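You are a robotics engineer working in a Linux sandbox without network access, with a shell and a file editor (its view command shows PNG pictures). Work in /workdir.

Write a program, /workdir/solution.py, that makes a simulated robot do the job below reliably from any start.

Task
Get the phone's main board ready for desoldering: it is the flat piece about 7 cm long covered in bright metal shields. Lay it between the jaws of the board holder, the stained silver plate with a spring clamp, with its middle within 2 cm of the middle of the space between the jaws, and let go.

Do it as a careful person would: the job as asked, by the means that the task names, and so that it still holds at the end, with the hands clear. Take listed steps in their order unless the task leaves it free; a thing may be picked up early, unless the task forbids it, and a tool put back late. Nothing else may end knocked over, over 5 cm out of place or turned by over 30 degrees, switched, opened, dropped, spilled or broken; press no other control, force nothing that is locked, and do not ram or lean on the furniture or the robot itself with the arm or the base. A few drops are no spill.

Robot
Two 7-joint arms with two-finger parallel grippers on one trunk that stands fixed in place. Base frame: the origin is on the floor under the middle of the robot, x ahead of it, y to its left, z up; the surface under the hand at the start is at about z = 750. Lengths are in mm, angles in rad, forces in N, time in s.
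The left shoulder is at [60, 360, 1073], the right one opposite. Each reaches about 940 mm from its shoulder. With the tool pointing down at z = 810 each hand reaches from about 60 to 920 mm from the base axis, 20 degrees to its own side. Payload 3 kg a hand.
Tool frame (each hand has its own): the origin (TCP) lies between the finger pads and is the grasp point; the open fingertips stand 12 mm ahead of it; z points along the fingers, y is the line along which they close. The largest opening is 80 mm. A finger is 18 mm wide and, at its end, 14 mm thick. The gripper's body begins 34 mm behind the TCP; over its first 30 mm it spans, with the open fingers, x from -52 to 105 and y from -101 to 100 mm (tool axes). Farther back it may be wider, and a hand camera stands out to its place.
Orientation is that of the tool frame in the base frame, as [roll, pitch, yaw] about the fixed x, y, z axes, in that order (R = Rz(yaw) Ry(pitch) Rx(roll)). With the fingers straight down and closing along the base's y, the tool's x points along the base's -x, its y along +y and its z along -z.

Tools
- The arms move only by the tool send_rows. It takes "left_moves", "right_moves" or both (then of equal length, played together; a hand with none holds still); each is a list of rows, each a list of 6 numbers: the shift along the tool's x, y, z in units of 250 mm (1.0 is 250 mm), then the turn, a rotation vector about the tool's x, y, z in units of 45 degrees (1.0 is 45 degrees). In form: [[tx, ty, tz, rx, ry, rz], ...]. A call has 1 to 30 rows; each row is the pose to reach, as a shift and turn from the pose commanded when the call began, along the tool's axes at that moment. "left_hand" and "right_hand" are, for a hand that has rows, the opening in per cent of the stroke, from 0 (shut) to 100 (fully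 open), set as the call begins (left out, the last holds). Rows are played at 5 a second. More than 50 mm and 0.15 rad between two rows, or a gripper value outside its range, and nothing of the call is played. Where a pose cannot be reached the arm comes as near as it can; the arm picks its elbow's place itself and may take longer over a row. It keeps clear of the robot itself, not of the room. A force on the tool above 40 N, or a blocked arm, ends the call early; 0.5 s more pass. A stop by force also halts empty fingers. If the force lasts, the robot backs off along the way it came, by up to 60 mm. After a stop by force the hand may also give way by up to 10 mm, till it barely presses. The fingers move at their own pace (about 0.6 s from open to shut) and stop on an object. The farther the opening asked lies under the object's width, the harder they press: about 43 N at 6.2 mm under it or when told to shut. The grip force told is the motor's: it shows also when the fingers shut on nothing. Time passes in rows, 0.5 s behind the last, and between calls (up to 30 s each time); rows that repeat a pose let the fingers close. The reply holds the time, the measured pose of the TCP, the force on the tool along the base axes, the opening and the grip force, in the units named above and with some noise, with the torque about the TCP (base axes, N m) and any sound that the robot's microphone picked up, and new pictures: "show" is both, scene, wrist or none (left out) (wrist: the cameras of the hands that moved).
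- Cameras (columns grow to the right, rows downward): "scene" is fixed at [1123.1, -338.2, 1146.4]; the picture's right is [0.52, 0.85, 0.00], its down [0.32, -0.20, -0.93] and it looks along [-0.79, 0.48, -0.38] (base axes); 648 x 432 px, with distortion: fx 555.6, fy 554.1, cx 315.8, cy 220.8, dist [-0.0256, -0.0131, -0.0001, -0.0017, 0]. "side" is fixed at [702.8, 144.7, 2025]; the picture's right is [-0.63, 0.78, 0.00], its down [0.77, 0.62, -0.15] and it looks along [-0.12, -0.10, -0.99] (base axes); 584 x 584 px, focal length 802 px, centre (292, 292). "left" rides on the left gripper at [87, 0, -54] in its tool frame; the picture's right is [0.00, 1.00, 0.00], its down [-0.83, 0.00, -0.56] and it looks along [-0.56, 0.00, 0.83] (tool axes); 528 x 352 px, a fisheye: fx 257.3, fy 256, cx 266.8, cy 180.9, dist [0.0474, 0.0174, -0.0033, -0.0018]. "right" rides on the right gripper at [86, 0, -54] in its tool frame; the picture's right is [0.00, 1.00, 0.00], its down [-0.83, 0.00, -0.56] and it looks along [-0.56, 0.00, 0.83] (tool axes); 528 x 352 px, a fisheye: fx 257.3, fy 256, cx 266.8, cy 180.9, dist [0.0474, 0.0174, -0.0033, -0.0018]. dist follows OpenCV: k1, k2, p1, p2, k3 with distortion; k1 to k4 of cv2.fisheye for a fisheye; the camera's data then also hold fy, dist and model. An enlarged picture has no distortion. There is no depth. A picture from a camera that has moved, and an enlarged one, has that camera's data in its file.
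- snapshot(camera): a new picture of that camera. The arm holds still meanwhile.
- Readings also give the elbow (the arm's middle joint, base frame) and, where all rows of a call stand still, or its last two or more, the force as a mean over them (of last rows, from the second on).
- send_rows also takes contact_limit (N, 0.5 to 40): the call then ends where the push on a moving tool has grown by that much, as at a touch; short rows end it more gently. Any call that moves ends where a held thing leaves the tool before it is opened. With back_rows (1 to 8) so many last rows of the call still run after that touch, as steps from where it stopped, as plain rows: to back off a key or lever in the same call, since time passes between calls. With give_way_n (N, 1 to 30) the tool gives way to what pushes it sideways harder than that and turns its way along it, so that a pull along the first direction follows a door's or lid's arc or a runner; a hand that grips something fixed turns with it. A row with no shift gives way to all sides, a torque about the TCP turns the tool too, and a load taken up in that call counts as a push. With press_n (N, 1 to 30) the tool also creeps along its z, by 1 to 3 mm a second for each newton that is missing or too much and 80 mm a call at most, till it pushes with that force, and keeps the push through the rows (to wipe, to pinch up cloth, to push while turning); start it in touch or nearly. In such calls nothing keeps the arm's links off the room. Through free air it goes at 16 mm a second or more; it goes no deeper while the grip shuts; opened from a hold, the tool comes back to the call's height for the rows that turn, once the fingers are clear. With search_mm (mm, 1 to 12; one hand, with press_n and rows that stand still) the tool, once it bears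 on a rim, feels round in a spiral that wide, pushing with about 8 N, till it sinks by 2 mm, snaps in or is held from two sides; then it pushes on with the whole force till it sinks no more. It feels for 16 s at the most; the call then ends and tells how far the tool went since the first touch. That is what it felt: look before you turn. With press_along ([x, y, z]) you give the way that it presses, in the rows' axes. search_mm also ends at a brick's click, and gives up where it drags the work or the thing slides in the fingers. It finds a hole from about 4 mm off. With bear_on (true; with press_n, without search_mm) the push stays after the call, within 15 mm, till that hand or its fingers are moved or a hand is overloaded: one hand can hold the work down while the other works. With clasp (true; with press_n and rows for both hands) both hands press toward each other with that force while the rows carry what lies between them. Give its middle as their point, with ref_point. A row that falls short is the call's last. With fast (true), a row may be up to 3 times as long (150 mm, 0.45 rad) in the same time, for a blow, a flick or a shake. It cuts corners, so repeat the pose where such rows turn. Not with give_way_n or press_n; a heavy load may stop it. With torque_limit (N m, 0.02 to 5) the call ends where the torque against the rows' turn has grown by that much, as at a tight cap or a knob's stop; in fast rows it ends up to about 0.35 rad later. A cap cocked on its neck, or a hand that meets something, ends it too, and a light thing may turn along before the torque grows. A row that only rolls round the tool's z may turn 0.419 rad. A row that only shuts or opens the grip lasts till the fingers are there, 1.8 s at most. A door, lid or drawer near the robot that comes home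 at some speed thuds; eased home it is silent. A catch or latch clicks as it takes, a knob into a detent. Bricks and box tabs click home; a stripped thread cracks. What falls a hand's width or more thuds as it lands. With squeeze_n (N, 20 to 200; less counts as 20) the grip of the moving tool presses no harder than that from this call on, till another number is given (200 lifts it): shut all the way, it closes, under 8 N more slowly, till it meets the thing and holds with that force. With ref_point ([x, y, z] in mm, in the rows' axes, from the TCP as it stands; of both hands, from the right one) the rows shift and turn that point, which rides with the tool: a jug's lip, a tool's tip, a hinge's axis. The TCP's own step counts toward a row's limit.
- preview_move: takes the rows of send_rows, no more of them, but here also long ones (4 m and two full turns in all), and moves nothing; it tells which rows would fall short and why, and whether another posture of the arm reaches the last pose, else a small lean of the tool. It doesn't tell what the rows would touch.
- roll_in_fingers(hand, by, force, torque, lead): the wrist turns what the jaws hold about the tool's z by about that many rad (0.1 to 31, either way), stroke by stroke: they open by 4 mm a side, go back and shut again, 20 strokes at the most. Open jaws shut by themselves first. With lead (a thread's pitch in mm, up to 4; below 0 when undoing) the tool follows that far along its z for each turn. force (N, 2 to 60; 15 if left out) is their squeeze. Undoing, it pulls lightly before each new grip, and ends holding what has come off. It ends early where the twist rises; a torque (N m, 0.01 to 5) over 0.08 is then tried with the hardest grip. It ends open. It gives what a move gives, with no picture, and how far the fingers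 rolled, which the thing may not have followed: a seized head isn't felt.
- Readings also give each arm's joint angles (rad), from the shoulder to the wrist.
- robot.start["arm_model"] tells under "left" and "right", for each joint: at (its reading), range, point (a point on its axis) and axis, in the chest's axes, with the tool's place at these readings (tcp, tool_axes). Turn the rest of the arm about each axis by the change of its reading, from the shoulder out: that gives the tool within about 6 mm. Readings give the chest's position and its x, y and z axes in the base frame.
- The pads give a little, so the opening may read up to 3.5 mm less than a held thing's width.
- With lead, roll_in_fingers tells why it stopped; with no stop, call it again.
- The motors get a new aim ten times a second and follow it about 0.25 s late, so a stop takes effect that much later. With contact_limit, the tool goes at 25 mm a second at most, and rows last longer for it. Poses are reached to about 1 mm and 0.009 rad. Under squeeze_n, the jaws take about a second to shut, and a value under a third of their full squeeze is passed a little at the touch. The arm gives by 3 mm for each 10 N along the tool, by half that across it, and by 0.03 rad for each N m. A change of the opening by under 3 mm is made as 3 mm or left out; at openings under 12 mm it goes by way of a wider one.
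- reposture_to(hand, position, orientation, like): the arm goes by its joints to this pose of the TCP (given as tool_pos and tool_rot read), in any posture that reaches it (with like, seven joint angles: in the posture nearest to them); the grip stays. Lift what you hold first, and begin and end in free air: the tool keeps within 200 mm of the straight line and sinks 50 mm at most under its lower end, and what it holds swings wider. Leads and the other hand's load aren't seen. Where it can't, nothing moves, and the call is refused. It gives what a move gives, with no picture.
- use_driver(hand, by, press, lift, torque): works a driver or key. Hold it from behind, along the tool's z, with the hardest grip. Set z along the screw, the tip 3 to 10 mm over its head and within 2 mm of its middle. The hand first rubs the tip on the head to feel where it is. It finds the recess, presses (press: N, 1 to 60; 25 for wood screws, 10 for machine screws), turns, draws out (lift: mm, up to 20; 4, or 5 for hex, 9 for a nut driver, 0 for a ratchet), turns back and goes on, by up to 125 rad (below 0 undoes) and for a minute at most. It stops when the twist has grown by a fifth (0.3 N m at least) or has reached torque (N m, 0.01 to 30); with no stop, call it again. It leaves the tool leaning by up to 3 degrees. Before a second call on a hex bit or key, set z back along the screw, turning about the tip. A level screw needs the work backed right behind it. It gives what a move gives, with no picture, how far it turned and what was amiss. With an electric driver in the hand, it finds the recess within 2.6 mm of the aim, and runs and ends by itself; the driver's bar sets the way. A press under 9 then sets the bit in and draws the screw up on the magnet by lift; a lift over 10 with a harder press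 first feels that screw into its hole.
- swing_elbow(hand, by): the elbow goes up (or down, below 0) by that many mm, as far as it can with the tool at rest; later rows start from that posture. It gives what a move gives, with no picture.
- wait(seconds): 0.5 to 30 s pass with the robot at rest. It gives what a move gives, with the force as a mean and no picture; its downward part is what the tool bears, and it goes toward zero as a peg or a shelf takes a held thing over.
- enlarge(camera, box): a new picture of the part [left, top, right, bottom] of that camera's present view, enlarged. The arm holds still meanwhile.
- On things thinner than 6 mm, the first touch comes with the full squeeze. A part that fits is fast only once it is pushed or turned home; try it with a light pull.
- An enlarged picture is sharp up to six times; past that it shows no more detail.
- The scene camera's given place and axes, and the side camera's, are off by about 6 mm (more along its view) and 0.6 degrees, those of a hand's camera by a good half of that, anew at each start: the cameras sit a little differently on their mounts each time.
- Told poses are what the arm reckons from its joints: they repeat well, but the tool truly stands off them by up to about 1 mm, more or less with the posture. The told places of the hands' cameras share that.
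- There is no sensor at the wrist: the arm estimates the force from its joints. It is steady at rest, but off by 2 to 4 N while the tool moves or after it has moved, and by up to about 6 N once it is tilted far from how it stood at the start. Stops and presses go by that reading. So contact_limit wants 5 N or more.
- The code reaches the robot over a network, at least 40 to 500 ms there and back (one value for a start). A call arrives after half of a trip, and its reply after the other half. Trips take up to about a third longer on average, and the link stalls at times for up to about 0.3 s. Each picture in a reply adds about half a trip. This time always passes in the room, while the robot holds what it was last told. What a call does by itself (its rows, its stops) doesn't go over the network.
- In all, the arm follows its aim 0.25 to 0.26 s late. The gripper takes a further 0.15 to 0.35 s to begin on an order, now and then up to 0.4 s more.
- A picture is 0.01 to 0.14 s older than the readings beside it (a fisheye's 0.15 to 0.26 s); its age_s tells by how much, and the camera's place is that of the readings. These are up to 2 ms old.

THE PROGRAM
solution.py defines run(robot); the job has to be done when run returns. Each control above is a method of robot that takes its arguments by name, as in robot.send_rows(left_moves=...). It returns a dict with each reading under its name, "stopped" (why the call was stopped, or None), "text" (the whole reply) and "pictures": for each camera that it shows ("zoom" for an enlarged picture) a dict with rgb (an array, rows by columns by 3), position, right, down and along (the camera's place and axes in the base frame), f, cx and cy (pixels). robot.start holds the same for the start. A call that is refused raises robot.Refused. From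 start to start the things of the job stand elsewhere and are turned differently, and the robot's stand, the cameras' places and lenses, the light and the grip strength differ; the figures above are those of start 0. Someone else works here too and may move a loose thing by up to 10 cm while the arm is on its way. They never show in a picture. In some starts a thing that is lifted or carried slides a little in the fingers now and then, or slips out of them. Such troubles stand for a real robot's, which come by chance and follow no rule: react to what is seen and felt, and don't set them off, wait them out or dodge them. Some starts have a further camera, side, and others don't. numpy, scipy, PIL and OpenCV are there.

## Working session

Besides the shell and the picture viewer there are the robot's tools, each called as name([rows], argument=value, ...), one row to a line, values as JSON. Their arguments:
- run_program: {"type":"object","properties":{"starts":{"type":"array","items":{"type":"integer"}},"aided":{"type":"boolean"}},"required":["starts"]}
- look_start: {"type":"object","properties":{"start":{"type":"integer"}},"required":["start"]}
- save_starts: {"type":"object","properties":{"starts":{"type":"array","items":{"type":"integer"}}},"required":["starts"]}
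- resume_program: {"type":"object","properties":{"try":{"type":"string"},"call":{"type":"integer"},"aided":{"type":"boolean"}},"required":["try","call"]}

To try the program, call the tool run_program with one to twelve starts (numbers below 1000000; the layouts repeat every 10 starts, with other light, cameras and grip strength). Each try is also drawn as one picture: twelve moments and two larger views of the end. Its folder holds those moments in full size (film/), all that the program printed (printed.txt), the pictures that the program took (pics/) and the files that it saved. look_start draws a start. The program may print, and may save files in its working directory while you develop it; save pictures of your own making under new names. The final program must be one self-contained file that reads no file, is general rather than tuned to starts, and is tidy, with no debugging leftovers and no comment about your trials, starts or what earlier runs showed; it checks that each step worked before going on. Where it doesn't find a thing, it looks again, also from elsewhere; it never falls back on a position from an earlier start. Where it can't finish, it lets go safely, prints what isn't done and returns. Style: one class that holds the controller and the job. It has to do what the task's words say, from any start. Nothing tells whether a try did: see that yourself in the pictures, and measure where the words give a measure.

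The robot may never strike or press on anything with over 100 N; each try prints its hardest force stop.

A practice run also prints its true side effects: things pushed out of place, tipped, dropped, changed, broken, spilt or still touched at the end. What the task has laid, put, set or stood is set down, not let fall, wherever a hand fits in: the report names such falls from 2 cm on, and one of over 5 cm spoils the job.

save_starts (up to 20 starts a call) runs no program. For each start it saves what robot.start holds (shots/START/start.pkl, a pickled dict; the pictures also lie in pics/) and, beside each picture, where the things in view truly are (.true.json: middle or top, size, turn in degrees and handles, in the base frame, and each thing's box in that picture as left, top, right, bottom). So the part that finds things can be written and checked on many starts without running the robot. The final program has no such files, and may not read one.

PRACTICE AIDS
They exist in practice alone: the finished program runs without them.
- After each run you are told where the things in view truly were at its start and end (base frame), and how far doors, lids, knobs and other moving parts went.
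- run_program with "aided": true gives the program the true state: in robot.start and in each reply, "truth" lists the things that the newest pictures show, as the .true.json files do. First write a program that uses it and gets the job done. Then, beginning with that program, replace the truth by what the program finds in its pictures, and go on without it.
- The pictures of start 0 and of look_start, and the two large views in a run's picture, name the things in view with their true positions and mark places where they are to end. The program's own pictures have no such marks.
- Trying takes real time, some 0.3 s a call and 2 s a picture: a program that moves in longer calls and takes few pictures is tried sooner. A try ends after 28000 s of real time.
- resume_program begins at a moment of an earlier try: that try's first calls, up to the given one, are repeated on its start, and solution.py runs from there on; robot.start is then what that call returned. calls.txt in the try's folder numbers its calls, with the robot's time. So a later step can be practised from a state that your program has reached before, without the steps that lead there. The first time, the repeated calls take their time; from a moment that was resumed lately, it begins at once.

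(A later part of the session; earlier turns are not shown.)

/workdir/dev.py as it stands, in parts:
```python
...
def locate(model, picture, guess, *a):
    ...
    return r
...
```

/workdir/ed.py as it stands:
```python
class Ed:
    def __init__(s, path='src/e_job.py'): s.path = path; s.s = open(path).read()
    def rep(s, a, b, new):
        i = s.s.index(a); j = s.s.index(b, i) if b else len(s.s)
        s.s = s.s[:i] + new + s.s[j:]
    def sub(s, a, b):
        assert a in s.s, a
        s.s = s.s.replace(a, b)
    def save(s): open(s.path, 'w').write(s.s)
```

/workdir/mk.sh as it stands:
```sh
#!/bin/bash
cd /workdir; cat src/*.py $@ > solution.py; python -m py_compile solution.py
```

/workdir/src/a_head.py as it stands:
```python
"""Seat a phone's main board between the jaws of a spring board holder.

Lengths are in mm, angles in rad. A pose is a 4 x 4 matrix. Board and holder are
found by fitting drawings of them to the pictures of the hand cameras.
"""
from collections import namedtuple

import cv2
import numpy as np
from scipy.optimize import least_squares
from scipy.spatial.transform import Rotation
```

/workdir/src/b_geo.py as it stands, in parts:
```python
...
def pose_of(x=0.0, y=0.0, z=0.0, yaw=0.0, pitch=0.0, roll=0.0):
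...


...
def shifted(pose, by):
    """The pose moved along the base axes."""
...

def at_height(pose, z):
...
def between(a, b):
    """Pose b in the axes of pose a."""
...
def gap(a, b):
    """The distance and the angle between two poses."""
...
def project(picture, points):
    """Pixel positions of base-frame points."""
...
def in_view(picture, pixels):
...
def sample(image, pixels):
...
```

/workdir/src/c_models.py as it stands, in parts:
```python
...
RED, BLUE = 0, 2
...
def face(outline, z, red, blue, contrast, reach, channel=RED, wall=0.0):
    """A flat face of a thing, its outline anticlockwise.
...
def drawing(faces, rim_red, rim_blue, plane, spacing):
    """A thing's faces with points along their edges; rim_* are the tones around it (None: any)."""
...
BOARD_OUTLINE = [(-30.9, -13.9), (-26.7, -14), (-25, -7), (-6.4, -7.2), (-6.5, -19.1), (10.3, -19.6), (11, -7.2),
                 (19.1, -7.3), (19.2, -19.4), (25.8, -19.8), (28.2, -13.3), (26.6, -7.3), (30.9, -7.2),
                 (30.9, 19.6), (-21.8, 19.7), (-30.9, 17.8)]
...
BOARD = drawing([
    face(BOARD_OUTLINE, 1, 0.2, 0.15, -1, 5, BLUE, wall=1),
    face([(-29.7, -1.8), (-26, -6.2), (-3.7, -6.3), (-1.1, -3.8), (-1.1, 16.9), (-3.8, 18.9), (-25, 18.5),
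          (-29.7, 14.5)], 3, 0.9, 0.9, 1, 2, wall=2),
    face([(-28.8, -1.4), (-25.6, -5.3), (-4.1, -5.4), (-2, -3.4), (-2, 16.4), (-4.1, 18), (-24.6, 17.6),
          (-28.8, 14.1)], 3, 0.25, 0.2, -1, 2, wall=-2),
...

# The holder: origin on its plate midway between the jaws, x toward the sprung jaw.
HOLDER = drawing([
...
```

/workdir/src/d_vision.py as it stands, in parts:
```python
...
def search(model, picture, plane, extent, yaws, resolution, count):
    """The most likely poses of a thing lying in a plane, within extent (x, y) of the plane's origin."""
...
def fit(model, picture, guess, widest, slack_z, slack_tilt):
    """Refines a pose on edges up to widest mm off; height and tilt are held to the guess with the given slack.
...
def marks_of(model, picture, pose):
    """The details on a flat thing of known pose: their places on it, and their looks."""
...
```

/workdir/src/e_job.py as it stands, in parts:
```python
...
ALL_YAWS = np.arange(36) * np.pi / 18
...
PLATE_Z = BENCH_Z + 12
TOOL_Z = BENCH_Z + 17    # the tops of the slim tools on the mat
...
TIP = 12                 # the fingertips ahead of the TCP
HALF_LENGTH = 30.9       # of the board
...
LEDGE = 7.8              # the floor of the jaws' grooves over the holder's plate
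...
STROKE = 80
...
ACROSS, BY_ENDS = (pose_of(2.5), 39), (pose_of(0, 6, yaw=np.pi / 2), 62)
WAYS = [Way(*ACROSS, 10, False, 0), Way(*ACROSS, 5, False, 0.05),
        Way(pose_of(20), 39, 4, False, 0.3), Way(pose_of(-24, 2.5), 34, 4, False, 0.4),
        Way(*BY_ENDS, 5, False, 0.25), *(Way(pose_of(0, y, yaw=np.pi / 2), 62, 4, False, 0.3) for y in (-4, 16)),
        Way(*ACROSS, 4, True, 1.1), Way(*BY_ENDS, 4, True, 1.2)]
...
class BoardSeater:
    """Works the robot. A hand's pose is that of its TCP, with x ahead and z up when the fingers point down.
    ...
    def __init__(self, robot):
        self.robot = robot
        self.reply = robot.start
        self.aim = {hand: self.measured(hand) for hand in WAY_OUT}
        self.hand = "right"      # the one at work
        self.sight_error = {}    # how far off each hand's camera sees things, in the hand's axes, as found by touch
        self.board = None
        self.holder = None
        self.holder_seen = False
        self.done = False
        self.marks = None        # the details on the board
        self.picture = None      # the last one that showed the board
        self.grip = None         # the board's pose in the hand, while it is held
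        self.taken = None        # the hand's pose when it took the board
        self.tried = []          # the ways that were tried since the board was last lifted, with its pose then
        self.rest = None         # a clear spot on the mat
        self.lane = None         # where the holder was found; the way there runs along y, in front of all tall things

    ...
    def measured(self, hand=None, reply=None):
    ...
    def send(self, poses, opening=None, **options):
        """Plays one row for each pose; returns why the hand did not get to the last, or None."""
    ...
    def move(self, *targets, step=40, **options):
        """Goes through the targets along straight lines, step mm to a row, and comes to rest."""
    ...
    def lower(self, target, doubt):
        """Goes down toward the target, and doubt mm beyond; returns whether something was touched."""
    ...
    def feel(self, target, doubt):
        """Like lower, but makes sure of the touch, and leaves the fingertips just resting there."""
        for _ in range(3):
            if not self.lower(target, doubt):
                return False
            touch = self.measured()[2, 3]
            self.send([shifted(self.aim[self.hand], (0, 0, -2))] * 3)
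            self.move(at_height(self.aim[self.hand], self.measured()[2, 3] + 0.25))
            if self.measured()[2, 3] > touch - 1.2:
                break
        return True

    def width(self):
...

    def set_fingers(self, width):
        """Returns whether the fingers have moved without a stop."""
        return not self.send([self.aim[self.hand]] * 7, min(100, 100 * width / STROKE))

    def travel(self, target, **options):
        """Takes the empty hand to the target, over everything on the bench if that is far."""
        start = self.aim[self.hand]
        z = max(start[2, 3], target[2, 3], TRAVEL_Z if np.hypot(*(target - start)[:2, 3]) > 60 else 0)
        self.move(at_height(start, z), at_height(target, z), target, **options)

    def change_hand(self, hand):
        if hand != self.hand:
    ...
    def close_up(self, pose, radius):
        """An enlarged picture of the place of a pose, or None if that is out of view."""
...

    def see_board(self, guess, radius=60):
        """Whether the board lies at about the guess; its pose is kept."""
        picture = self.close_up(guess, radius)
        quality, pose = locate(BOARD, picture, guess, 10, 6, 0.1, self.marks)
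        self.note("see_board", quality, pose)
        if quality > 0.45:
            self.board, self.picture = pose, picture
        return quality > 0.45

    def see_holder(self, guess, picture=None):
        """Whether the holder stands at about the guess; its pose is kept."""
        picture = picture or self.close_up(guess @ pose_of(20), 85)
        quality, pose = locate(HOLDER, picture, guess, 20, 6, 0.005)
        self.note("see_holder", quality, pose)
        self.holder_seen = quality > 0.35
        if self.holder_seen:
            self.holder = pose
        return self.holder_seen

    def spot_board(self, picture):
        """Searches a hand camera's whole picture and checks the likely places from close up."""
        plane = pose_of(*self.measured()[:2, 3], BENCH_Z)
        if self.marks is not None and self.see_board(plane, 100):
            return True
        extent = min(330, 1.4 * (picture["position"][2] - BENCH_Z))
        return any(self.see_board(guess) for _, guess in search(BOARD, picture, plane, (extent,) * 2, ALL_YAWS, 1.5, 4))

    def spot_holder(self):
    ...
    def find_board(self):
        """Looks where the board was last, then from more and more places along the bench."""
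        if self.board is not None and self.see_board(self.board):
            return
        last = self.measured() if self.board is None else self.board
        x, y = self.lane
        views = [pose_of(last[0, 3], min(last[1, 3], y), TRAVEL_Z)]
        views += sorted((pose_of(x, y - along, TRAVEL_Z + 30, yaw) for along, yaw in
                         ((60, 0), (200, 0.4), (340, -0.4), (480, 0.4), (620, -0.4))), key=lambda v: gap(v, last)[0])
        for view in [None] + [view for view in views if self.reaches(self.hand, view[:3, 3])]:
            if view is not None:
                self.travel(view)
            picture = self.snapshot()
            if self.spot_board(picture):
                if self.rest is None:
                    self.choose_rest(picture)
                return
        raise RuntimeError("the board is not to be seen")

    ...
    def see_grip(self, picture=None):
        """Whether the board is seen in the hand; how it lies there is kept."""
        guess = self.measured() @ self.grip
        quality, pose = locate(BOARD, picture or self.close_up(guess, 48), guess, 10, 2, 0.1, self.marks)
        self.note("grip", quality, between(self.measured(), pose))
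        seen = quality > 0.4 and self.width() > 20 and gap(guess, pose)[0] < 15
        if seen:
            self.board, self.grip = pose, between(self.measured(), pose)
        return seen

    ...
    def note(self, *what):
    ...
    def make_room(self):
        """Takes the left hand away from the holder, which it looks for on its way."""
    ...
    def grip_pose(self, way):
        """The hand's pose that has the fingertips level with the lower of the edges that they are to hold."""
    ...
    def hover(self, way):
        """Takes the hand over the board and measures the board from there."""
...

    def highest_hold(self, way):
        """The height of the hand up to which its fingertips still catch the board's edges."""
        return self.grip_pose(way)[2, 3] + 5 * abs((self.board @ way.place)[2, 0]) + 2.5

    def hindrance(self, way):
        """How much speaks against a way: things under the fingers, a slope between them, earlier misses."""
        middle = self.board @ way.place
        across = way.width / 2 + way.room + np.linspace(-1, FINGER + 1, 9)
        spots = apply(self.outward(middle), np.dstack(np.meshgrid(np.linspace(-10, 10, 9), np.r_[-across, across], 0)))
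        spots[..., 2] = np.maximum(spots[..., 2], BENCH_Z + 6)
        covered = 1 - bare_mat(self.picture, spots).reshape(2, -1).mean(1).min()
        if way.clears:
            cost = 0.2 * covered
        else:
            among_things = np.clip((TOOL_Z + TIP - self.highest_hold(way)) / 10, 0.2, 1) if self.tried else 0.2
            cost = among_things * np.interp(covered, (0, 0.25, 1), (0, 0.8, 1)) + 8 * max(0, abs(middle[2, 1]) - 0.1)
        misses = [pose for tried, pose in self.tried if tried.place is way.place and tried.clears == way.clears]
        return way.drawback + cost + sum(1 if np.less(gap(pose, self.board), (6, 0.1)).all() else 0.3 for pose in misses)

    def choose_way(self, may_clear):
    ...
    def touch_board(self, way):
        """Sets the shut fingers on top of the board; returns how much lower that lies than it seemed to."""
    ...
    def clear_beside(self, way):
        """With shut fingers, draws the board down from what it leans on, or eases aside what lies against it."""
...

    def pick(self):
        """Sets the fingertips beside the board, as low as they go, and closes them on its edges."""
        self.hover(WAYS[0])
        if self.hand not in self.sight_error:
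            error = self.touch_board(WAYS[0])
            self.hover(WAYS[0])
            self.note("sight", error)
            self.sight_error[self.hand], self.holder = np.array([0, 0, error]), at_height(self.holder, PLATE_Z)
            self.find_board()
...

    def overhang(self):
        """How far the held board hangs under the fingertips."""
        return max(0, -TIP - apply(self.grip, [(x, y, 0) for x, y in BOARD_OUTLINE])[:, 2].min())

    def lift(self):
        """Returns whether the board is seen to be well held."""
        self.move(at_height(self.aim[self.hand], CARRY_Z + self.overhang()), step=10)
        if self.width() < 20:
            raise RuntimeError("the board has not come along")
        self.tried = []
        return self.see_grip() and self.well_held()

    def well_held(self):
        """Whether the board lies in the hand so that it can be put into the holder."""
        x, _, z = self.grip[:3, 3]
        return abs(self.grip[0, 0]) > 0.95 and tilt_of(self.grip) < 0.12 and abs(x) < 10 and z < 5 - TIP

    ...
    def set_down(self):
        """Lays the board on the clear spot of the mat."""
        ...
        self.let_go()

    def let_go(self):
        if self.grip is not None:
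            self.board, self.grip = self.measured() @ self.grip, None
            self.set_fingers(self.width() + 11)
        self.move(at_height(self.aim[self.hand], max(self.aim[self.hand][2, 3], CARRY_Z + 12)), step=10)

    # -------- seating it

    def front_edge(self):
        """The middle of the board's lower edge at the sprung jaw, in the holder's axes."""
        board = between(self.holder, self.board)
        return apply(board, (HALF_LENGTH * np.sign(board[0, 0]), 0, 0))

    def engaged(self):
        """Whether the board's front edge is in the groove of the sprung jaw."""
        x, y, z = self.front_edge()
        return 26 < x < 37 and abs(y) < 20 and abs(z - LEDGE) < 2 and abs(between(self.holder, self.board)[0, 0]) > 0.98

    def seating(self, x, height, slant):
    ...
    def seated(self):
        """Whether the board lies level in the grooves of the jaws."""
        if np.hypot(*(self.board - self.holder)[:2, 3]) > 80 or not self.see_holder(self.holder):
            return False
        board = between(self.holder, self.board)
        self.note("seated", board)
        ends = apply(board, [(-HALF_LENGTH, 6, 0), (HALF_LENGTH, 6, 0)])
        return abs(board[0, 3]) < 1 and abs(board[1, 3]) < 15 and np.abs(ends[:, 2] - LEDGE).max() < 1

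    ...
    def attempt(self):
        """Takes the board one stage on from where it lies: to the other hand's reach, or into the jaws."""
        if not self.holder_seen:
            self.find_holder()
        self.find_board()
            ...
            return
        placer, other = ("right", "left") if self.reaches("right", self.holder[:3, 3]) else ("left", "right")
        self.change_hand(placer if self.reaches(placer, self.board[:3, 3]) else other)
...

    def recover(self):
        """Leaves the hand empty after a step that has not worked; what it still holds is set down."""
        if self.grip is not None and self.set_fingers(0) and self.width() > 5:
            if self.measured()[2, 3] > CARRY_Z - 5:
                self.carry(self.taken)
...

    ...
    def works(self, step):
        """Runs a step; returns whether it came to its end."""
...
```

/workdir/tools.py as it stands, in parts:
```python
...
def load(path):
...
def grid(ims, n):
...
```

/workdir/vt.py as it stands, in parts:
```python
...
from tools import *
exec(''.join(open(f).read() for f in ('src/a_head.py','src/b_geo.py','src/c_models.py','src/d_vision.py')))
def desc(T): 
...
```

```bash
cd /workdir && python - <<'E'
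from vt import *
fs=sorted(glob.glob('runs/023_start24/pics/*_zoom.png'),key=lambda f:int(f.split('/')[-1].split('_')[0]))
best=[]
for f in fs[6:120]:
    p=load(f); uv=project(p,np.array([581,-277,754.])); 
    d=np.linalg.norm(np.array([581,-277,754.])-p['position'])/p['f']
    if in_view(p,project(p,np.array([[581+i,-277+j,754.] for i in(-36,36) for j in (-25,25)]))).all(): best.append((d,f))
best.sort(); print(best[:3], len(best))
ims=[]
for d,f in best[:2]:
    p=load(f); X,Y=np.meshgrid(np.arange(-45,45,0.15),np.arange(35,-35,-0.15))
    ims.append(sample(p['rgb'],project(p,np.dstack([X+581,Y-277,0*X+756]))))
save(grid(ims,2),'a.png')
E
```

```text
[(np.float64(0.34034955142761397), 'runs/023_start24/pics/037_zoom.png'), (np.float64(0.43758300798615635), 'runs/023_start24/pics/211_zoom.png'), (np.float64(0.43772490919900303), 'runs/023_start24/pics/158_zoom.png')] 9
```

View /workdir/view/a.png

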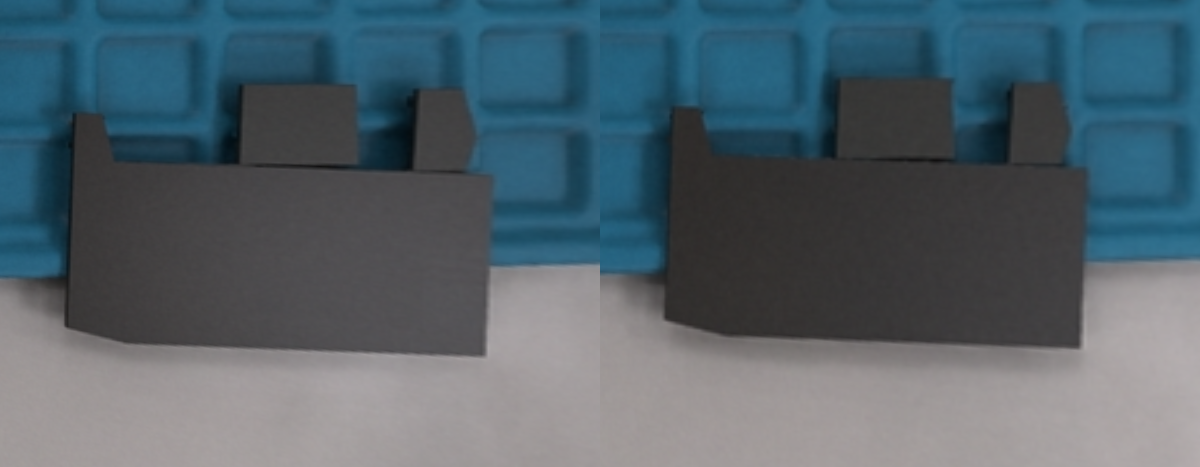

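```bash
cd /workdir && cat > x6.py <<'E'


def run(robot):
    s = BoardSeater(robot)
    s.make_room(); s.hand = 'right'
    out = []
    def probe(x, y):
        p = pose_of(x, y, 765, np.pi / 2, 0.17)
        s.travel(shifted(p, (0, 0, 6)), opening=0)
        s.send([shifted(p, (0, 0, d)) for d in (4, 2, 0.5, -1, -1, -1, -1)])
        m = s.measured() @ pose_of(9, 0, -12)
        out.append(f"{m[1,3]-215:.0f}:{m[2,3]:.2f}")
    for y in list(range(-380, -436, -4)) + list(range(-484, -516, -4)):
        probe(520, 215 + y - 7)
    print(' '.join(out))
E
./mk.sh dev.py x6.py
```

```text
(no output)
```

run_program(starts=[3], aided=true)

```text
start 3: the program ran to its end; ended at 108 s after 50 calls; force stops 3, the hardest at 40 N; side effects: none; picture: runs/024_start3/film.png
truly, at the start (base frame, mm): phone main board middle [584.0, -218.0, 754.0], turned -90.0 degrees; holder jaws top [543.0, 215.0, 772.0], turned -64.0 degrees; focus knob middle [661.0, 324.0, 965.0], turned to -0.2 degrees (shut -300.0, open 300.0); ring light thumbscrew middle [538.0, 357.0, 971.0], turned to -0.0 degrees (shut 0.0, open 360.0); zoom knob middle [522.0, 377.0, 997.0], turned to 0.0 degrees (shut 0.0, open 270.0); microscope head middle [562.0, 400.0, 1048.0], slid to -0.0 (shut -20.0, open 20.0); ring light switch middle [630.0, 438.0, 1023.0], turned to 44.0 degrees (shut 0.0, open 44.0); holder jaw middle [569.0, 228.0, 771.0], slid to -3.0 (shut -3.0, open 8.0); board holder middle [560.0, 223.0, 769.0], turned -64.0 degrees; glue tube cap middle [666.0, 226.0, 776.0], turned 174.0 degrees; black screwdriver middle [644.0, 234.0, 768.0], turned -174.0 degrees; copper wick end middle [550.0, 256.0, 765.0], turned to 0.0 degrees (shut -60.0,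 open 60.0); copper wick middle middle [540.0, 269.0, 764.0], turned to 0.2 degrees (shut -60.0, open 60.0); copper wick root middle [528.0, 281.0, 763.0], turned to 2.2 degrees (shut -60.0, open 60.0); alcohol bottle cap middle [697.0, 12.0, 868.0], turned -138.0 degrees; solder paste jar middle [566.0, 320.0, 775.0], turned 10.0 degrees
truly, at the end (base frame, mm): phone main board middle [584.0, -218.0, 754.0], turned -90.0 degrees; holder jaws top [543.0, 215.0, 772.0], turned -64.0 degrees; steel dipping dish middle [705.0, -360.0, 764.0], turned -90.0 degrees; stencil case middle [512.0, -100.0, 754.0], turned -90.0 degrees; plastic pry pick middle [545.0, -100.0, 753.0], turned -90.0 degrees; phone battery middle [617.0, -80.0, 760.0], turned -91.0 degrees; opened phone middle [629.0, -82.0, 757.0], turned -91.0 degrees; zoom knob middle [522.0, 377.0, 997.0], turned to 0.0 degrees (shut 0.0, open 270.0); marker pen middle [703.0, -128.0, 757.0], turned -1.0 degrees; earpiece speaker middle [554.0, -52.0, 754.0], turned -89.0 degrees; flux syringe cap middle [529.0, -40.0, 762.0], turned 118.0 degrees; grey screwdriver middle [528.0, -7.0, 761.0], turned 125.0 degrees; flux syringe middle [562.0, -22.0, 762.0], turned 118.0 degrees; marker pen cap middle [703.0, -78.0, 757.0], turned -1.0 degrees; purple screwdriver middle [721.0, -97.0, 757.0], turned 2.0 degrees; microscope head middle [562.0, 400.0, 1048.0], slid to -0.0 (shut -20.0, open 20.0)
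truly, parts that move: focus knob turns from -300 (shut) to 300 (open) degrees: -0.2 at the start, -0.2 to -0.2 on the way, -0.2 at the end; ring light thumbscrew turns from 0 (shut) to 360 (open) degrees: -0 at the start, -0 to -0 on the way, -0 at the end; zoom knob turns from 0 (shut) to 270 (open) degrees: 0 at the start, 0 to 0 on the way, 0 at the end; microscope head slides from -20 (shut) to 20 (open) mm: -0 at the start, -0 to -0 on the way, -0 at the end; ring light switch turns from 0 (shut) to 44 (open) degrees: 44 at the start, 44 to 44 on the way, 44 at the end; holder jaw slides from -3 (shut) to 8 (open) mm: -3 at the start, -3 to -3 on the way, -3 at the end; copper wick end turns from -60 (shut) to 60 (open) degrees: 0 at the start, 0 to 0 on the way, 0 at the end; copper wick middle turns from -60 (shut) to 60 (open) degrees: 0.2 at the start, 0.2 to 0.2 on the way, 0.2 at the end
-380:753.26 -384:753.16 -388:753.16 -392:753.56 -397:753.06 -400:753.16 -404:753.26 -409:753.26 -412:753.26 -416:753.16 -420:753.16 -424:753.06 -428:753.46 -432:753.26 -484:753.26 -488:753.36 -492:752.96 -496:752.96 -500:753.07 -504:750.66 -508:750.56 -512:750.86
```

```bash
cd /workdir && cat > x7.py <<'E'


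def run(robot):
    import random
    r = random.Random(1)
    s = BoardSeater(robot)
    s.make_room(); s.hand = 'right'; s.find_board()
    for _ in range(4):
        if s.works(s.pick): break
        s.let_go(); s.find_board()
    s.let_go()
    s.note = lambda *a: None
    res = {}
    for rep in range(6):
        for name, room, level, relief, stages in VARIANTS:
            try:
                s.find_board(); s.hover(WAYS[0])
                t = s.grip_pose(WAYS[0]) @ pose_of(0, (0, 3, -3)[rep % 3])
                s.move(shifted(t, (0, 0, 12)), opening=100 * (39 + 2 * room) / STROKE, step=10)
                s.lower(t, 3)
                s.send([shifted(s.aim[s.hand], (0, 0, -2))] * 3)
                z = s.measured()[2, 3]
                s.move(at_height(s.measured() if level else s.aim[s.hand], z + relief))
                z1 = s.measured()[2, 3]
                stops = 0
                for w in stages:
                    if not s.set_fingers(w): stops += 1; s.set_fingers(w)
                res.setdefault(name, []).append(f"{s.width():.1f}{'!' * stops}({z1 - z:+.1f},{s.measured()[2, 3] - z:+.1f})")
                s.set_fingers(52)
                s.move(shifted(s.aim[s.hand], (0, 0, 50)), step=10)
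            except RuntimeError as e:
                res.setdefault(name, []).append('E')
                s.works(s.let_go)
    for k, v in res.items(): print(k, *v)
VARIANTS = [('A', 10, 0, .25, [0]), ('B', 10, 1, .25, [42, 32]), ('C', 10, 1, .55, [42, 32]), ('D', 10, 0, .55, [0]),
            ('E', 10, 1, -.2, [42, 32]), ('F', 10, 1, .55, [42, 36.5, 32])]
E
./mk.sh dev.py x7.py
```

```text
(no output)
```

run_program(starts=[3,24,26], aided=true)

```text
start 3: the program ran to its end; ended at 928 s after 466 calls; force stops 1, the hardest at 40 N; side effects: none; picture: runs/025_start3/film.png
truly, at the start (base frame, mm): phone main board middle [584.0, -218.0, 754.0], turned -90.0 degrees; holder jaws top [543.0, 215.0, 772.0], turned -64.0 degrees; focus knob middle [661.0, 324.0, 965.0], turned to -0.2 degrees (shut -300.0, open 300.0); ring light thumbscrew middle [538.0, 357.0, 971.0], turned to -0.0 degrees (shut 0.0, open 360.0); zoom knob middle [522.0, 377.0, 997.0], turned to 0.0 degrees (shut 0.0, open 270.0); microscope head middle [562.0, 400.0, 1048.0], slid to -0.0 (shut -20.0, open 20.0); ring light switch middle [630.0, 438.0, 1023.0], turned to 44.0 degrees (shut 0.0, open 44.0); holder jaw middle [569.0, 228.0, 771.0], slid to -3.0 (shut -3.0, open 8.0); board holder middle [560.0, 223.0, 769.0], turned -64.0 degrees; glue tube cap middle [666.0, 226.0, 776.0], turned 174.0 degrees; black screwdriver middle [644.0, 234.0, 768.0], turned -174.0 degrees; copper wick end middle [550.0, 256.0, 765.0], turned to 0.0 degrees (shut -60.0, open 60.0); copper wick middle middle [540.0, 269.0, 764.0], turned to 0.2 degrees (shut -60.0, open 60.0); copper wick root middle [528.0, 281.0, 763.0], turned to 2.2 degrees (shut -60.0, open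 60.0); alcohol bottle cap middle [697.0, 12.0, 868.0], turned -138.0 degrees; solder paste jar middle [566.0, 320.0, 775.0], turned 10.0 degrees
truly, at the end (base frame, mm): phone main board middle [595.0, -319.0, 751.0], turned -70.0 degrees; holder jaws top [543.0, 215.0, 772.0], turned -64.0 degrees; steel dipping dish middle [705.0, -360.0, 764.0], turned -90.0 degrees; marker pen middle [703.0, -128.0, 757.0], turned -1.0 degrees; plastic pry pick middle [545.0, -100.0, 753.0], turned -90.0 degrees; plate temperature dial middle [770.0, -484.0, 779.0], turned to 0.0 degrees (shut 0.0, open 270.0); preheating plate cord middle [831.0, -294.0, 766.0]; stencil case middle [512.0, -100.0, 754.0], turned -90.0 degrees; opened phone middle [629.0, -82.0, 757.0], turned -91.0 degrees; zoom knob middle [522.0, 377.0, 997.0], turned to 0.0 degrees (shut 0.0, open 270.0); phone battery middle [617.0, -80.0, 760.0], turned -91.0 degrees; iron stand middle [785.0, -135.0, 772.0], turned -90.0 degrees; scrap tin middle [705.0, -560.0, 768.0], turned -90.0 degrees; purple screwdriver middle [721.0, -97.0, 757.0], turned 2.0 degrees; tweezers arm middle [727.0, -89.0, 757.0], turned to -0.0 degrees (shut 0.0, open 3.0); marker pen cap middle [703.0, -78.0, 757.0], turned -1.0 degrees
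truly, parts that move: focus knob turns from -300 (shut) to 300 (open) degrees: -0.2 at the start, -0.2 to -0.2 on the way, -0.2 at the end; ring light thumbscrew turns from 0 (shut) to 360 (open) degrees: -0 at the start, -0 to -0 on the way, -0 at the end; zoom knob turns from 0 (shut) to 270 (open) degrees: 0 at the start, 0 to 0 on the way, 0 at the end; microscope head slides from -20 (shut) to 20 (open) mm: -0 at the start, -0 to -0 on the way, -0 at the end; ring light switch turns from 0 (shut) to 44 (open) degrees: 44 at the start, 44 to 44 on the way, 44 at the end; holder jaw slides from -3 (shut) to 8 (open) mm: -3 at the start, -3 to -3 on the way, -3 at the end; copper wick end turns from -60 (shut) to 60 (open) degrees: 0 at the start, 0 to 0 on the way, 0 at the end; copper wick middle turns from -60 (shut) to 60 (open) degrees: 0.2 at the start, 0.2 to 0.2 on the way, 0.2 at the end
A 24.5!(-0.2,+1.2) 38.1(+0.1,+0.3) 38.1(+0.0,+0.2) 25.2(+0.2,+0.2) 0.0(+0.1,+0.1) 0.0(+0.2,+0.2)
B 38.4(+0.1,+0.1) 38.4(+0.1,+0.3) 38.4(+0.0,+0.2) 32.0(+0.0,+0.1) 32.0(+0.1,+0.1) 32.3(+0.1,+0.2)
C 38.4(+0.1,+0.1) 38.4(+0.1,+0.2) 38.4(+0.1,+0.3) 32.3(+0.1,+0.1) 32.0(+0.2,+0.2) 32.3(+0.2,+0.2)
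D 38.1(+0.1,+0.3) 38.1(+0.1,+0.1) 38.1(+0.1,+0.5) 0.0(+0.2,+0.2) 0.0(+0.2,+0.2) 0.0(+0.2,+0.2)
E 38.4(+0.0,+0.0) 38.4(+0.0,+0.1) 38.4(+0.0,+0.0) 32.0(+0.0,+0.0) 31.6(+0.1,+0.1) 32.0(+0.0,+0.1)
F 38.4(+0.0,+0.1) 38.4(+0.0,+0.1) 38.4(+0.1,+0.2) 32.0(+0.0,+0.0) 31.6(+0.0,+0.0) 32.0(+0.2,+0.2)

start 24: the program ran to its end; ended at 756 s after 453 calls; force stops 0; side effects: none; picture: runs/025_start24/film.png
truly, at the start (base frame, mm): phone main board middle [581.0, -258.0, 754.0], turned -90.0 degrees; holder jaws top [543.0, 215.0, 772.0], turned -64.0 degrees; ring light thumbscrew middle [538.0, 357.0, 971.0], turned to -0.0 degrees (shut 0.0, open 360.0); zoom knob middle [522.0, 377.0, 997.0], turned to 0.0 degrees (shut 0.0, open 270.0); microscope head middle [562.0, 400.0, 1048.0], slid to -0.0 (shut -20.0, open 20.0); focus knob middle [661.0, 324.0, 965.0], turned to -0.2 degrees (shut -300.0, open 300.0); marker pen middle [703.0, -128.0, 757.0], turned -1.0 degrees; phone battery middle [617.0, -80.0, 760.0], turned -91.0 degrees; opened phone middle [629.0, -82.0, 757.0], turned -91.0 degrees; plastic pry pick middle [545.0, -100.0, 753.0], turned -90.0 degrees; alcohol bottle cap middle [697.0, 12.0, 868.0], turned -138.0 degrees; stencil case middle [512.0, -100.0, 754.0], turned -90.0 degrees; marker pen cap middle [703.0, -78.0, 757.0], turned -1.0 degrees; steel dipping dish middle [705.0, -360.0, 764.0], turned -90.0 degrees; purple screwdriver middle [721.0, -97.0, 757.0], turned 2.0 degrees; tweezers arm middle [727.0, -89.0, 757.0], turned to -0.0 degrees (shut 0.0, open 3.0)
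truly, at the end (base frame, mm): phone main board middle [579.0, -233.0, 754.0], turned -45.0 degrees; holder jaws top [543.0, 215.0, 772.0], turned -64.0 degrees; plastic pry pick middle [545.0, -100.0, 753.0], turned -90.0 degrees; stencil case middle [512.0, -100.0, 754.0], turned -90.0 degrees; phone battery middle [617.0, -80.0, 760.0], turned -91.0 degrees; opened phone middle [629.0, -82.0, 757.0], turned -91.0 degrees; marker pen middle [703.0, -128.0, 757.0], turned -1.0 degrees; steel dipping dish middle [705.0, -360.0, 764.0], turned -90.0 degrees; earpiece speaker middle [554.0, -52.0, 754.0], turned -89.0 degrees; flux syringe cap middle [529.0, -40.0, 762.0], turned 118.0 degrees; marker pen cap middle [703.0, -78.0, 757.0], turned -1.0 degrees; purple screwdriver middle [721.0, -97.0, 757.0], turned 2.0 degrees; tweezers arm middle [727.0, -89.0, 757.0], turned to -0.0 degrees (shut 0.0, open 3.0); flux syringe middle [562.0, -22.0, 762.0], turned 118.0 degrees; vibration motor middle [681.0, -43.0, 754.0], turned -90.0 degrees; grey screwdriver middle [528.0, -7.0, 761.0], turned 125.0 degrees
truly, parts that move: ring light thumbscrew turns from 0 (shut) to 360 (open) degrees: -0 at the start, -0 to -0 on the way, -0 at the end; zoom knob turns from 0 (shut) to 270 (open) degrees: 0 at the start, 0 to 0 on the way, 0 at the end; microscope head slides from -20 (shut) to 20 (open) mm: -0 at the start, -0 to -0 on the way, -0 at the end; focus knob turns from -300 (shut) to 300 (open) degrees: -0.2 at the start, -0.2 to -0.2 on the way, -0.2 at the end; tweezers arm turns from 0 (shut) to 3 (open) degrees: -0 at the start, -0 to -0 on the way, -0 at the end; holder jaw slides from -3 (shut) to 8 (open) mm: -3 at the start, -3 to -3 on the way, -3 at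 the end; copper wick end turns from -60 (shut) to 60 (open) degrees: 0 at the start, 0 to 0 on the way, 0 at the end
A 38.2(+0.0,+0.0) 38.1(+0.0,+0.0) 38.2(+0.0,+0.0) 38.2(+0.1,+0.1) 38.2(-0.1,+0.0) 38.2(-0.4,-0.3)
B 38.4(+0.0,+0.0) 38.4(+0.0,+0.1) 38.2(+0.0,+0.0) 38.2(+0.1,+0.1) 38.2(+0.0,+0.0) 38.2(+0.0,+0.0)
C 38.2(+0.0,+0.0) 38.2(+0.0,+0.0) 32.3(+0.0,+0.9) 38.2(+0.1,+0.1) 38.2(+0.0,+0.0) 38.2(+0.0,+0.3)
D 38.2(+0.0,+0.1) 38.2(+0.0,+0.0) 38.2(+0.0,+0.0) 38.1(+0.4,+0.5) 38.2(+0.0,+0.0) 38.2(+0.0,+0.0)
E 38.2(+0.0,+0.1) 38.4(+0.0,+0.0) 38.2(+0.1,+0.1) 38.2(+0.0,+0.0) 38.2(+0.0,+0.0) 38.2(-0.1,-0.1)
F 38.2(+0.0,+0.0) 38.2(+0.0,+0.0) 38.2(+0.1,+0.3) 38.2(+0.0,+0.1) 38.2(+0.1,+0.1) 38.2(+0.0,+0.1)

start 26: the program ran to its end; ended at 770 s after 454 calls; force stops 1, the hardest at 40 N; side effects: none; picture: runs/025_start26/film.png
truly, at the start (base frame, mm): phone main board middle [609.0, -259.0, 754.0], turned -90.0 degrees; holder jaws top [543.0, 165.0, 772.0], turned -64.0 degrees; ring light thumbscrew middle [538.0, 307.0, 971.0], turned to -0.0 degrees (shut 0.0, open 360.0); zoom knob middle [522.0, 327.0, 997.0], turned to 0.0 degrees (shut 0.0, open 270.0); focus knob middle [661.0, 274.0, 965.0], turned to -0.2 degrees (shut -300.0, open 300.0); microscope head middle [562.0, 350.0, 1048.0], slid to -0.0 (shut -20.0, open 20.0); soldering iron middle [471.0, 205.0, 764.0], turned 180.0 degrees; copper wick end middle [550.0, 206.0, 765.0], turned to 0.0 degrees (shut -60.0, open 60.0); solder wick spool middle [511.0, 255.0, 764.0], turned -90.0 degrees; holder jaw middle [569.0, 178.0, 771.0], slid to -3.0 (shut -3.0, open 8.0); board holder middle [560.0, 173.0, 769.0], turned -64.0 degrees; solder paste jar middle [566.0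, 270.0, 775.0], turned 10.0 degrees; grey chip middle [596.0, 308.0, 761.0], turned -94.0 degrees; green chip middle [608.0, 294.0, 761.0], turned -94.0 degrees; paste jar lid middle [635.0, 269.0, 764.0], turned -90.0 degrees; black screwdriver middle [644.0, 185.0, 768.0], turned -174.0 degrees
truly, at the end (base frame, mm): phone main board middle [606.0, -259.0, 754.0], turned -58.0 degrees; holder jaws top [543.0, 165.0, 772.0], turned -64.0 degrees; marker pen middle [703.0, -178.0, 757.0], turned -1.0 degrees; opened phone middle [629.0, -132.0, 757.0], turned -91.0 degrees; phone battery middle [617.0, -130.0, 760.0], turned -91.0 degrees; plastic pry pick middle [545.0, -150.0, 753.0], turned -90.0 degrees; stencil case middle [512.0, -150.0, 754.0], turned -90.0 degrees; marker pen cap middle [703.0, -128.0, 757.0], turned -1.0 degrees; earpiece speaker middle [554.0, -102.0, 754.0], turned -89.0 degrees; purple screwdriver middle [721.0, -147.0, 757.0], turned 2.0 degrees; tweezers arm middle [727.0, -139.0, 757.0], turned to -0.0 degrees (shut 0.0, open 3.0); tweezers middle [727.0, -132.0, 754.0], turned -177.0 degrees; vibration motor middle [681.0, -93.0, 754.0], turned -90.0 degrees; steel dipping dish middle [705.0, -410.0, 764.0], turned -90.0 degrees; flux syringe cap middle [529.0, -90.0, 762.0], turned 118.0 degrees; iron stand middle [785.0, -185.0, 772.0], turned -90.0 degrees
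truly, parts that move: ring light thumbscrew turns from 0 (shut) to 360 (open) degrees: -0 at the start, -0 to -0 on the way, -0 at the end; zoom knob turns from 0 (shut) to 270 (open) degrees: 0 at the start, 0 to 0 on the way, 0 at the end; focus knob turns from -300 (shut) to 300 (open) degrees: -0.2 at the start, -0.2 to -0.2 on the way, -0.2 at the end; microscope head slides from -20 (shut) to 20 (open) mm: -0 at the start, -0 to -0 on the way, -0 at the end; copper wick end turns from -60 (shut) to 60 (open) degrees: 0 at the start, 0 to 0 on the way, 0 at the end; holder jaw slides from -3 (shut) to 8 (open) mm: -3 at the start, -3 to -3 on the way, -3 at the end; copper wick middle turns from -60 (shut) to 60 (open) degrees: 0.2 at the start, 0.2 to 0.2 on the way, 0.2 at the end; copper wick root turns from -60 (shut) to 60 (open) degrees: 2.2 at the start, 2.2 to 2.2 on the way, 2.2 at the end
A 38.2(+0.0,+0.2) 38.2(+0.1,+0.3) 0.0!(+0.0,+2.6) 38.2(+0.1,+0.3) 38.2(+0.1,+0.3) 38.2(+0.0,+0.3)
B 38.5(+0.1,+0.3) 38.5(+0.0,+0.1) 38.5(+0.0,+0.0) 38.2(+0.1,+0.2) 38.2(+0.1,+0.1) 38.2(+0.1,+0.1)
C 38.2(+0.1,+0.1) 38.5(+0.0,+0.1) 38.2(+0.0,+0.1) 38.2(+0.2,+0.3) 38.5(+0.0,+0.0) 38.2(+0.1,+0.2)
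D 38.2(+0.1,+0.1) 38.2(+0.0,+0.1) 38.2(+0.0,+0.2) 38.2(+0.0,+0.1) 38.2(+0.0,+0.1) 38.2(+0.0,+0.3)
E 38.2(+0.0,+0.0) 38.2(+0.0,+0.0) 38.5(+0.0,+0.1) 38.2(+0.0,+0.2) 38.2(+0.0,+0.0) 38.2(+0.0,+0.0)
F 38.2(+0.0,+0.1) 38.2(+0.0,+0.0) 38.2(+0.1,+0.2) 38.2(+0.0,+0.2) 38.5(+0.0,+0.1) 38.5(+0.0,+0.1)
```

```bash
cd /workdir && cat > /tmp/e4.py <<'E'
from ed import Ed
m = Ed('src/c_models.py')
m.sub('''# The holder: origin''', '''# The board lying upside down, turned over about its y axis.
BOARD_BACK = drawing([face([(-x, y) for x, y in BOARD_OUTLINE[::-1]], 3, 0.25, 0.25, -1, 5, BLUE, wall=1)],
                     0.15, 0.65, plane=3, spacing=1.5)

# The holder: origin''')
m.save()
e = Ed()
e.sub("self.move(at_height(self.aim[self.hand], self.measured()[2, 3] + 0.25))", "self.move(shifted(self.measured(), (0, 0, 0.2)))")
e.sub('''        self.board = None
''', '''        self.asked = STROKE      # the opening that the fingers were last sent to
        self.board = None
        self.side = BOARD        # the one that lies up
''')
e.rep('    def set_fingers', '    def travel', '''    def set_fingers(self, width):
        """A stop by force halts the fingers; they are then sent on once more."""
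        self.asked = min(width, STROKE)
        for _ in range(2):
            if not self.send([self.aim[self.hand]] * 7, 100 * self.asked / STROKE):
                return

    def holds(self):
        return self.width() > self.asked + 3

''')
e.rep('    def see_board', '    def see_holder', '''    def see_board(self, guess, side, radius=60):
        """Whether the board lies at about the guess with that side up; its pose is kept."""
        picture = self.close_up(guess, radius)
        quality, pose = locate(side, picture, guess, 10, 6, 0.1, self.marks if side is BOARD else None)
        self.note("see_board", side is BOARD, quality, pose)
        seen = quality > (0.45 if side is BOARD else 0.6)
        if seen:
            self.board, self.side, self.picture = pose, side, picture
        return seen

''')
e.sub("self.see_board(plane, 100)", "self.see_board(plane, BOARD, 100)")
e.sub('''        return any(self.see_board(guess) for _, guess in search(BOARD, picture, plane, (extent,) * 2, ALL_YAWS, 1.5, 4))
''', '''        return any(self.see_board(guess, side) for side in ((BOARD,) if self.marks is None else (BOARD, BOARD_BACK))
                   for _, guess in search(side, picture, plane, (extent,) * 2, ALL_YAWS, 1.5, 4))
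''')
e.sub("self.see_board(self.board):", "self.see_board(self.board, self.side):")
e.sub("quality, pose = locate(BOARD, picture or self.close_up(guess, 48), guess, 10, 2, 0.1, self.marks)",
      "quality, pose = locate(self.side, picture or self.close_up(guess, 48), guess, 10, 2, 0.1)")
e.sub("seen = quality > 0.4 and self.width() > 20 and gap(guess, pose)[0] < 15", "seen = quality > 0.4 and self.holds() and gap(guess, pose)[0] < 15")
e.rep('    def pick(self):', '    def overhang', '''    def gauge(self):
        """Finds by touch how far off in height the hand's camera sees things."""
        error = self.touch_board(WAYS[0])
        self.hover(WAYS[0])
        self.note("sight", error)
        self.sight_error[self.hand], self.holder = np.array([0, 0, error]), at_height(self.holder, PLATE_Z)
        self.find_board()

    def close_on(self, way, target):
        """Sets the fingertips beside the board, as low as they go, and closes them on its edges."""
        self.move(shifted(target, (0, 0, 35)), opening=100 * (way.width + 2 * way.room) / STROKE, step=10)
        self.feel(target, 3)
        if self.measured()[2, 3] - target[2, 3] > self.leeway(way):
            raise RuntimeError("a finger has come down on something")
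        self.taken, self.grip = self.measured(), between(self.measured(), self.board)
        roll = self.grip[1, 2]
        self.set_fingers(way.width + 3)
        self.set_fingers(way.width - 7)
        as_expected = abs(self.width() + 0.7 - way.width) < 2
        if not self.holds():
            self.set_fingers(self.asked - 14)
        self.note("width", self.width(), self.measured())
        seen = self.see_grip()
        if not (abs(self.grip[1, 2] - roll) < 0.1 and self.width() < way.width + 3 and (seen or as_expected)):
            raise RuntimeError("the fingers have not closed on the board's edges")
        if seen and as_expected and way.place is ACROSS[0] and self.well_held():
            self.sight_error[self.hand][1] += self.grip[1, 3]
            self.grip[1, 3] = 0

    def pick(self):
        self.hover(WAYS[0])
        if self.hand not in self.sight_error:
            self.gauge()
        if self.marks is None:
            self.marks = marks_of(BOARD, self.picture, self.board)
        way = self.choose_way(may_clear=True)
        if way.clears:
            self.clear_beside(way)
            way = self.choose_way(may_clear=False)
        self.close_on(way, self.grip_pose(way))

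''')
e.rep('    def highest_hold', '    def hindrance', '''    def leeway(self, way):
        """How far over their aim the fingertips still catch the board's edges."""
        return 2.5 + 5 * abs((self.board @ way.place)[2, 0])

''')
e.sub('''            among_things = np.clip((TOOL_Z + TIP - self.highest_hold(way)) / 10, 0.2, 1) if self.tried else 0.2
''', '''            depth = TOOL_Z + TIP - self.grip_pose(way)[2, 3] - self.leeway(way)
            among_things = np.clip(depth / 10, 0.2, 1) if self.tried else 0.2
''')
e.sub("if self.width() < 20:", "if not self.holds():")
e.sub("return abs(self.grip[0, 0]) > 0.95 and tilt_of", "return self.side is BOARD and abs(self.grip[0, 0]) > 0.95 and tilt_of")
e.sub('''    # -------- seating it
''', '''    def turn_over(self):
        """Stands the board on its end on the mat, and leads it over till it falls on its other side.

        The hand leans back to take it and forward to stand it up; for the rest it swivels between the fingers.
        """
        back, forward = 0.3, 0.9
        self.hover(WAYS[0])
        spot = shifted(self.grip_pose(WAYS[0]), (0, 0, -TIP))

        def hand_at(x, z, lean):
            return spot @ pose_of(x, 0, z, pitch=lean) @ pose_of(5, 0, TIP - 1.3)

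        self.close_on(WAYS[0], hand_at(0, 2.5, -back))
        length, slope = HALF_LENGTH + abs(self.grip[0, 3]) * 0, back + forward
        length = HALF_LENGTH + between(spot, self.board)[0, 3]
        self.move(hand_at(-35, length + 10, -back), hand_at(-35, length + 10, forward), step=10)
        self.feel(hand_at(-35, length * np.sin(slope), forward), 4)
        self.note("foot", between(spot, self.measured() @ np.linalg.inv(pose_of(5, 0, TIP - 1.3))), length * np.sin(slope))
        foot = length * np.cos(slope) - 35
        self.move(*(hand_at(foot - (length - 3) * np.cos(angle), (length - 3) * np.sin(angle), min(forward, 2.8 - angle))
                    for angle in np.linspace(slope, 2.2, 9)), step=3)
        self.note("over", self.measured(), self.width())
        self.let_go()
        self.move(shifted(spot, (0, 0, 80)))

    # -------- seating it
''')
e.sub('''        if self.grip is not None and self.set_fingers(0) and self.width() > 5:
''', '''        if self.grip is not None and self.holds():
''')
e.sub('''        if np.hypot(*(self.board - self.holder)[:2, 3]) > 80 or not''', '''        if self.side is not BOARD or np.hypot(*(self.board - self.holder)[:2, 3]) > 80 or not''')
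e.sub('''        return 26 < x < 37 and abs(y) < 20 and abs(z - LEDGE) < 2 and abs(between(self.holder, self.board)[0, 0]) > 0.98
''', '''        straight = self.side is BOARD and abs(between(self.holder, self.board)[0, 0]) > 0.98
        return straight and 26 < x < 37 and abs(y) < 20 and abs(z - LEDGE) < 2
''')
e.sub('''        placer, other =''', '''        if self.side is BOARD_BACK and np.hypot(*(self.board[:2, 3] - self.rest[:2])) < 15:
            self.change_hand("right")
            self.turn_over()
            return
        placer, other =''')
e.save()
E
PYTHONPATH=. python /tmp/e4.py && cat > x8.py <<'E'


def run(robot):
    s = BoardSeater(robot)
    s.make_room(); s.hand = 'right'; s.find_board()
    for _ in range(3):
        try:
            s.pick(); s.lift(); s.set_down(); break
        except RuntimeError: s.recover(); s.find_board()
    for i in range(6):
        s.works(s.find_board)
        s.note('SIDE', s.side is BOARD, s.board)
        if np.hypot(*(s.board[:2, 3] - s.rest[:2])) > 25:
            try:
                s.pick(); s.lift(); s.set_down(); s.find_board()
            except RuntimeError: s.recover(); continue
        if not s.works(s.turn_over): s.works(s.recover)
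E
./mk.sh dev.py x8.py && python - <<'E'
from vt import *
import time
for f in ('037','211','158'):
    p=load(f'runs/023_start24/pics/{f}_zoom.png')
    for s,g in search(BOARD_BACK,p,pose_of(581,-277,753),(15,15),np.arange(36)*np.pi/18,1.5,1):
        q,T=fit(BOARD_BACK,p,g,4,6,.1); print(f,round(s,2),round(q,2),desc(T))
for f in sorted(glob.glob('runs/023_start24/pics/*_right.png'))[1:9]:
    p=load(f); pos=p['position']
    r=search(BOARD_BACK,p,pose_of(pos[0]+87,pos[1],753),(250,250),np.arange(36)*np.pi/18,1.5,4)
    print(f[-13:],np.round(pos),[(round(s,2),int(g[0,3]),int(g[1,3])) for s,g in r])
E
```

```text
037 0.43 0.21 [578.6 -269.6 752.4] yaw 179.0 p 2.0 r -2.3
211 0.37 0.27 [577.5 -267.8 752.9] yaw -179.1 p 3.2 r -6.5
158 0.37 0.25 [577.5 -267.8 753.6] yaw -178.5 p 2.9 r -6.9
008_right.png [ 413. -260. 1013.] [(0.47, 363, -492), (0.44, 360, -481), (0.42, 498, -94), (0.42, 516, -94)]
038_right.png [ 491. -256.  870.] [(0.43, 576, -269), (0.26, 516, -104), (0.25, 576, -274), (0.24, 659, -224)]
046_right.png [ 489. -261.  956.] [(0.44, 497, -95), (0.42, 517, -95), (0.41, 517, -98), (0.39, 493, -97)]
054_right.png [ 464. -298.  986.] [(0.43, 498, -96), (0.42, 516, -96), (0.41, 516, -99), (0.39, 498, -105)]
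062_right.png [464. -90. 986.] [(0.5, 738, 148), (0.5, 666, 139), (0.49, 711, 139), (0.48, 709, 150)]
070_right.png [ 464. -370.  986.] [(0.47, 413, -544), (0.47, 402, -559), (0.43, 387, -560), (0.42, 399, -554)]
078_right.png [464. -18. 986.] [(0.44, 516, -95), (0.43, 516, -100), (0.42, 498, -97), (0.39, 492, -98)]
086_right.png [457. 156. 986.] [(0.44, 688, 360), (0.42, 686, 351), (0.42, 665, 133), (0.42, 703, 144)]
```

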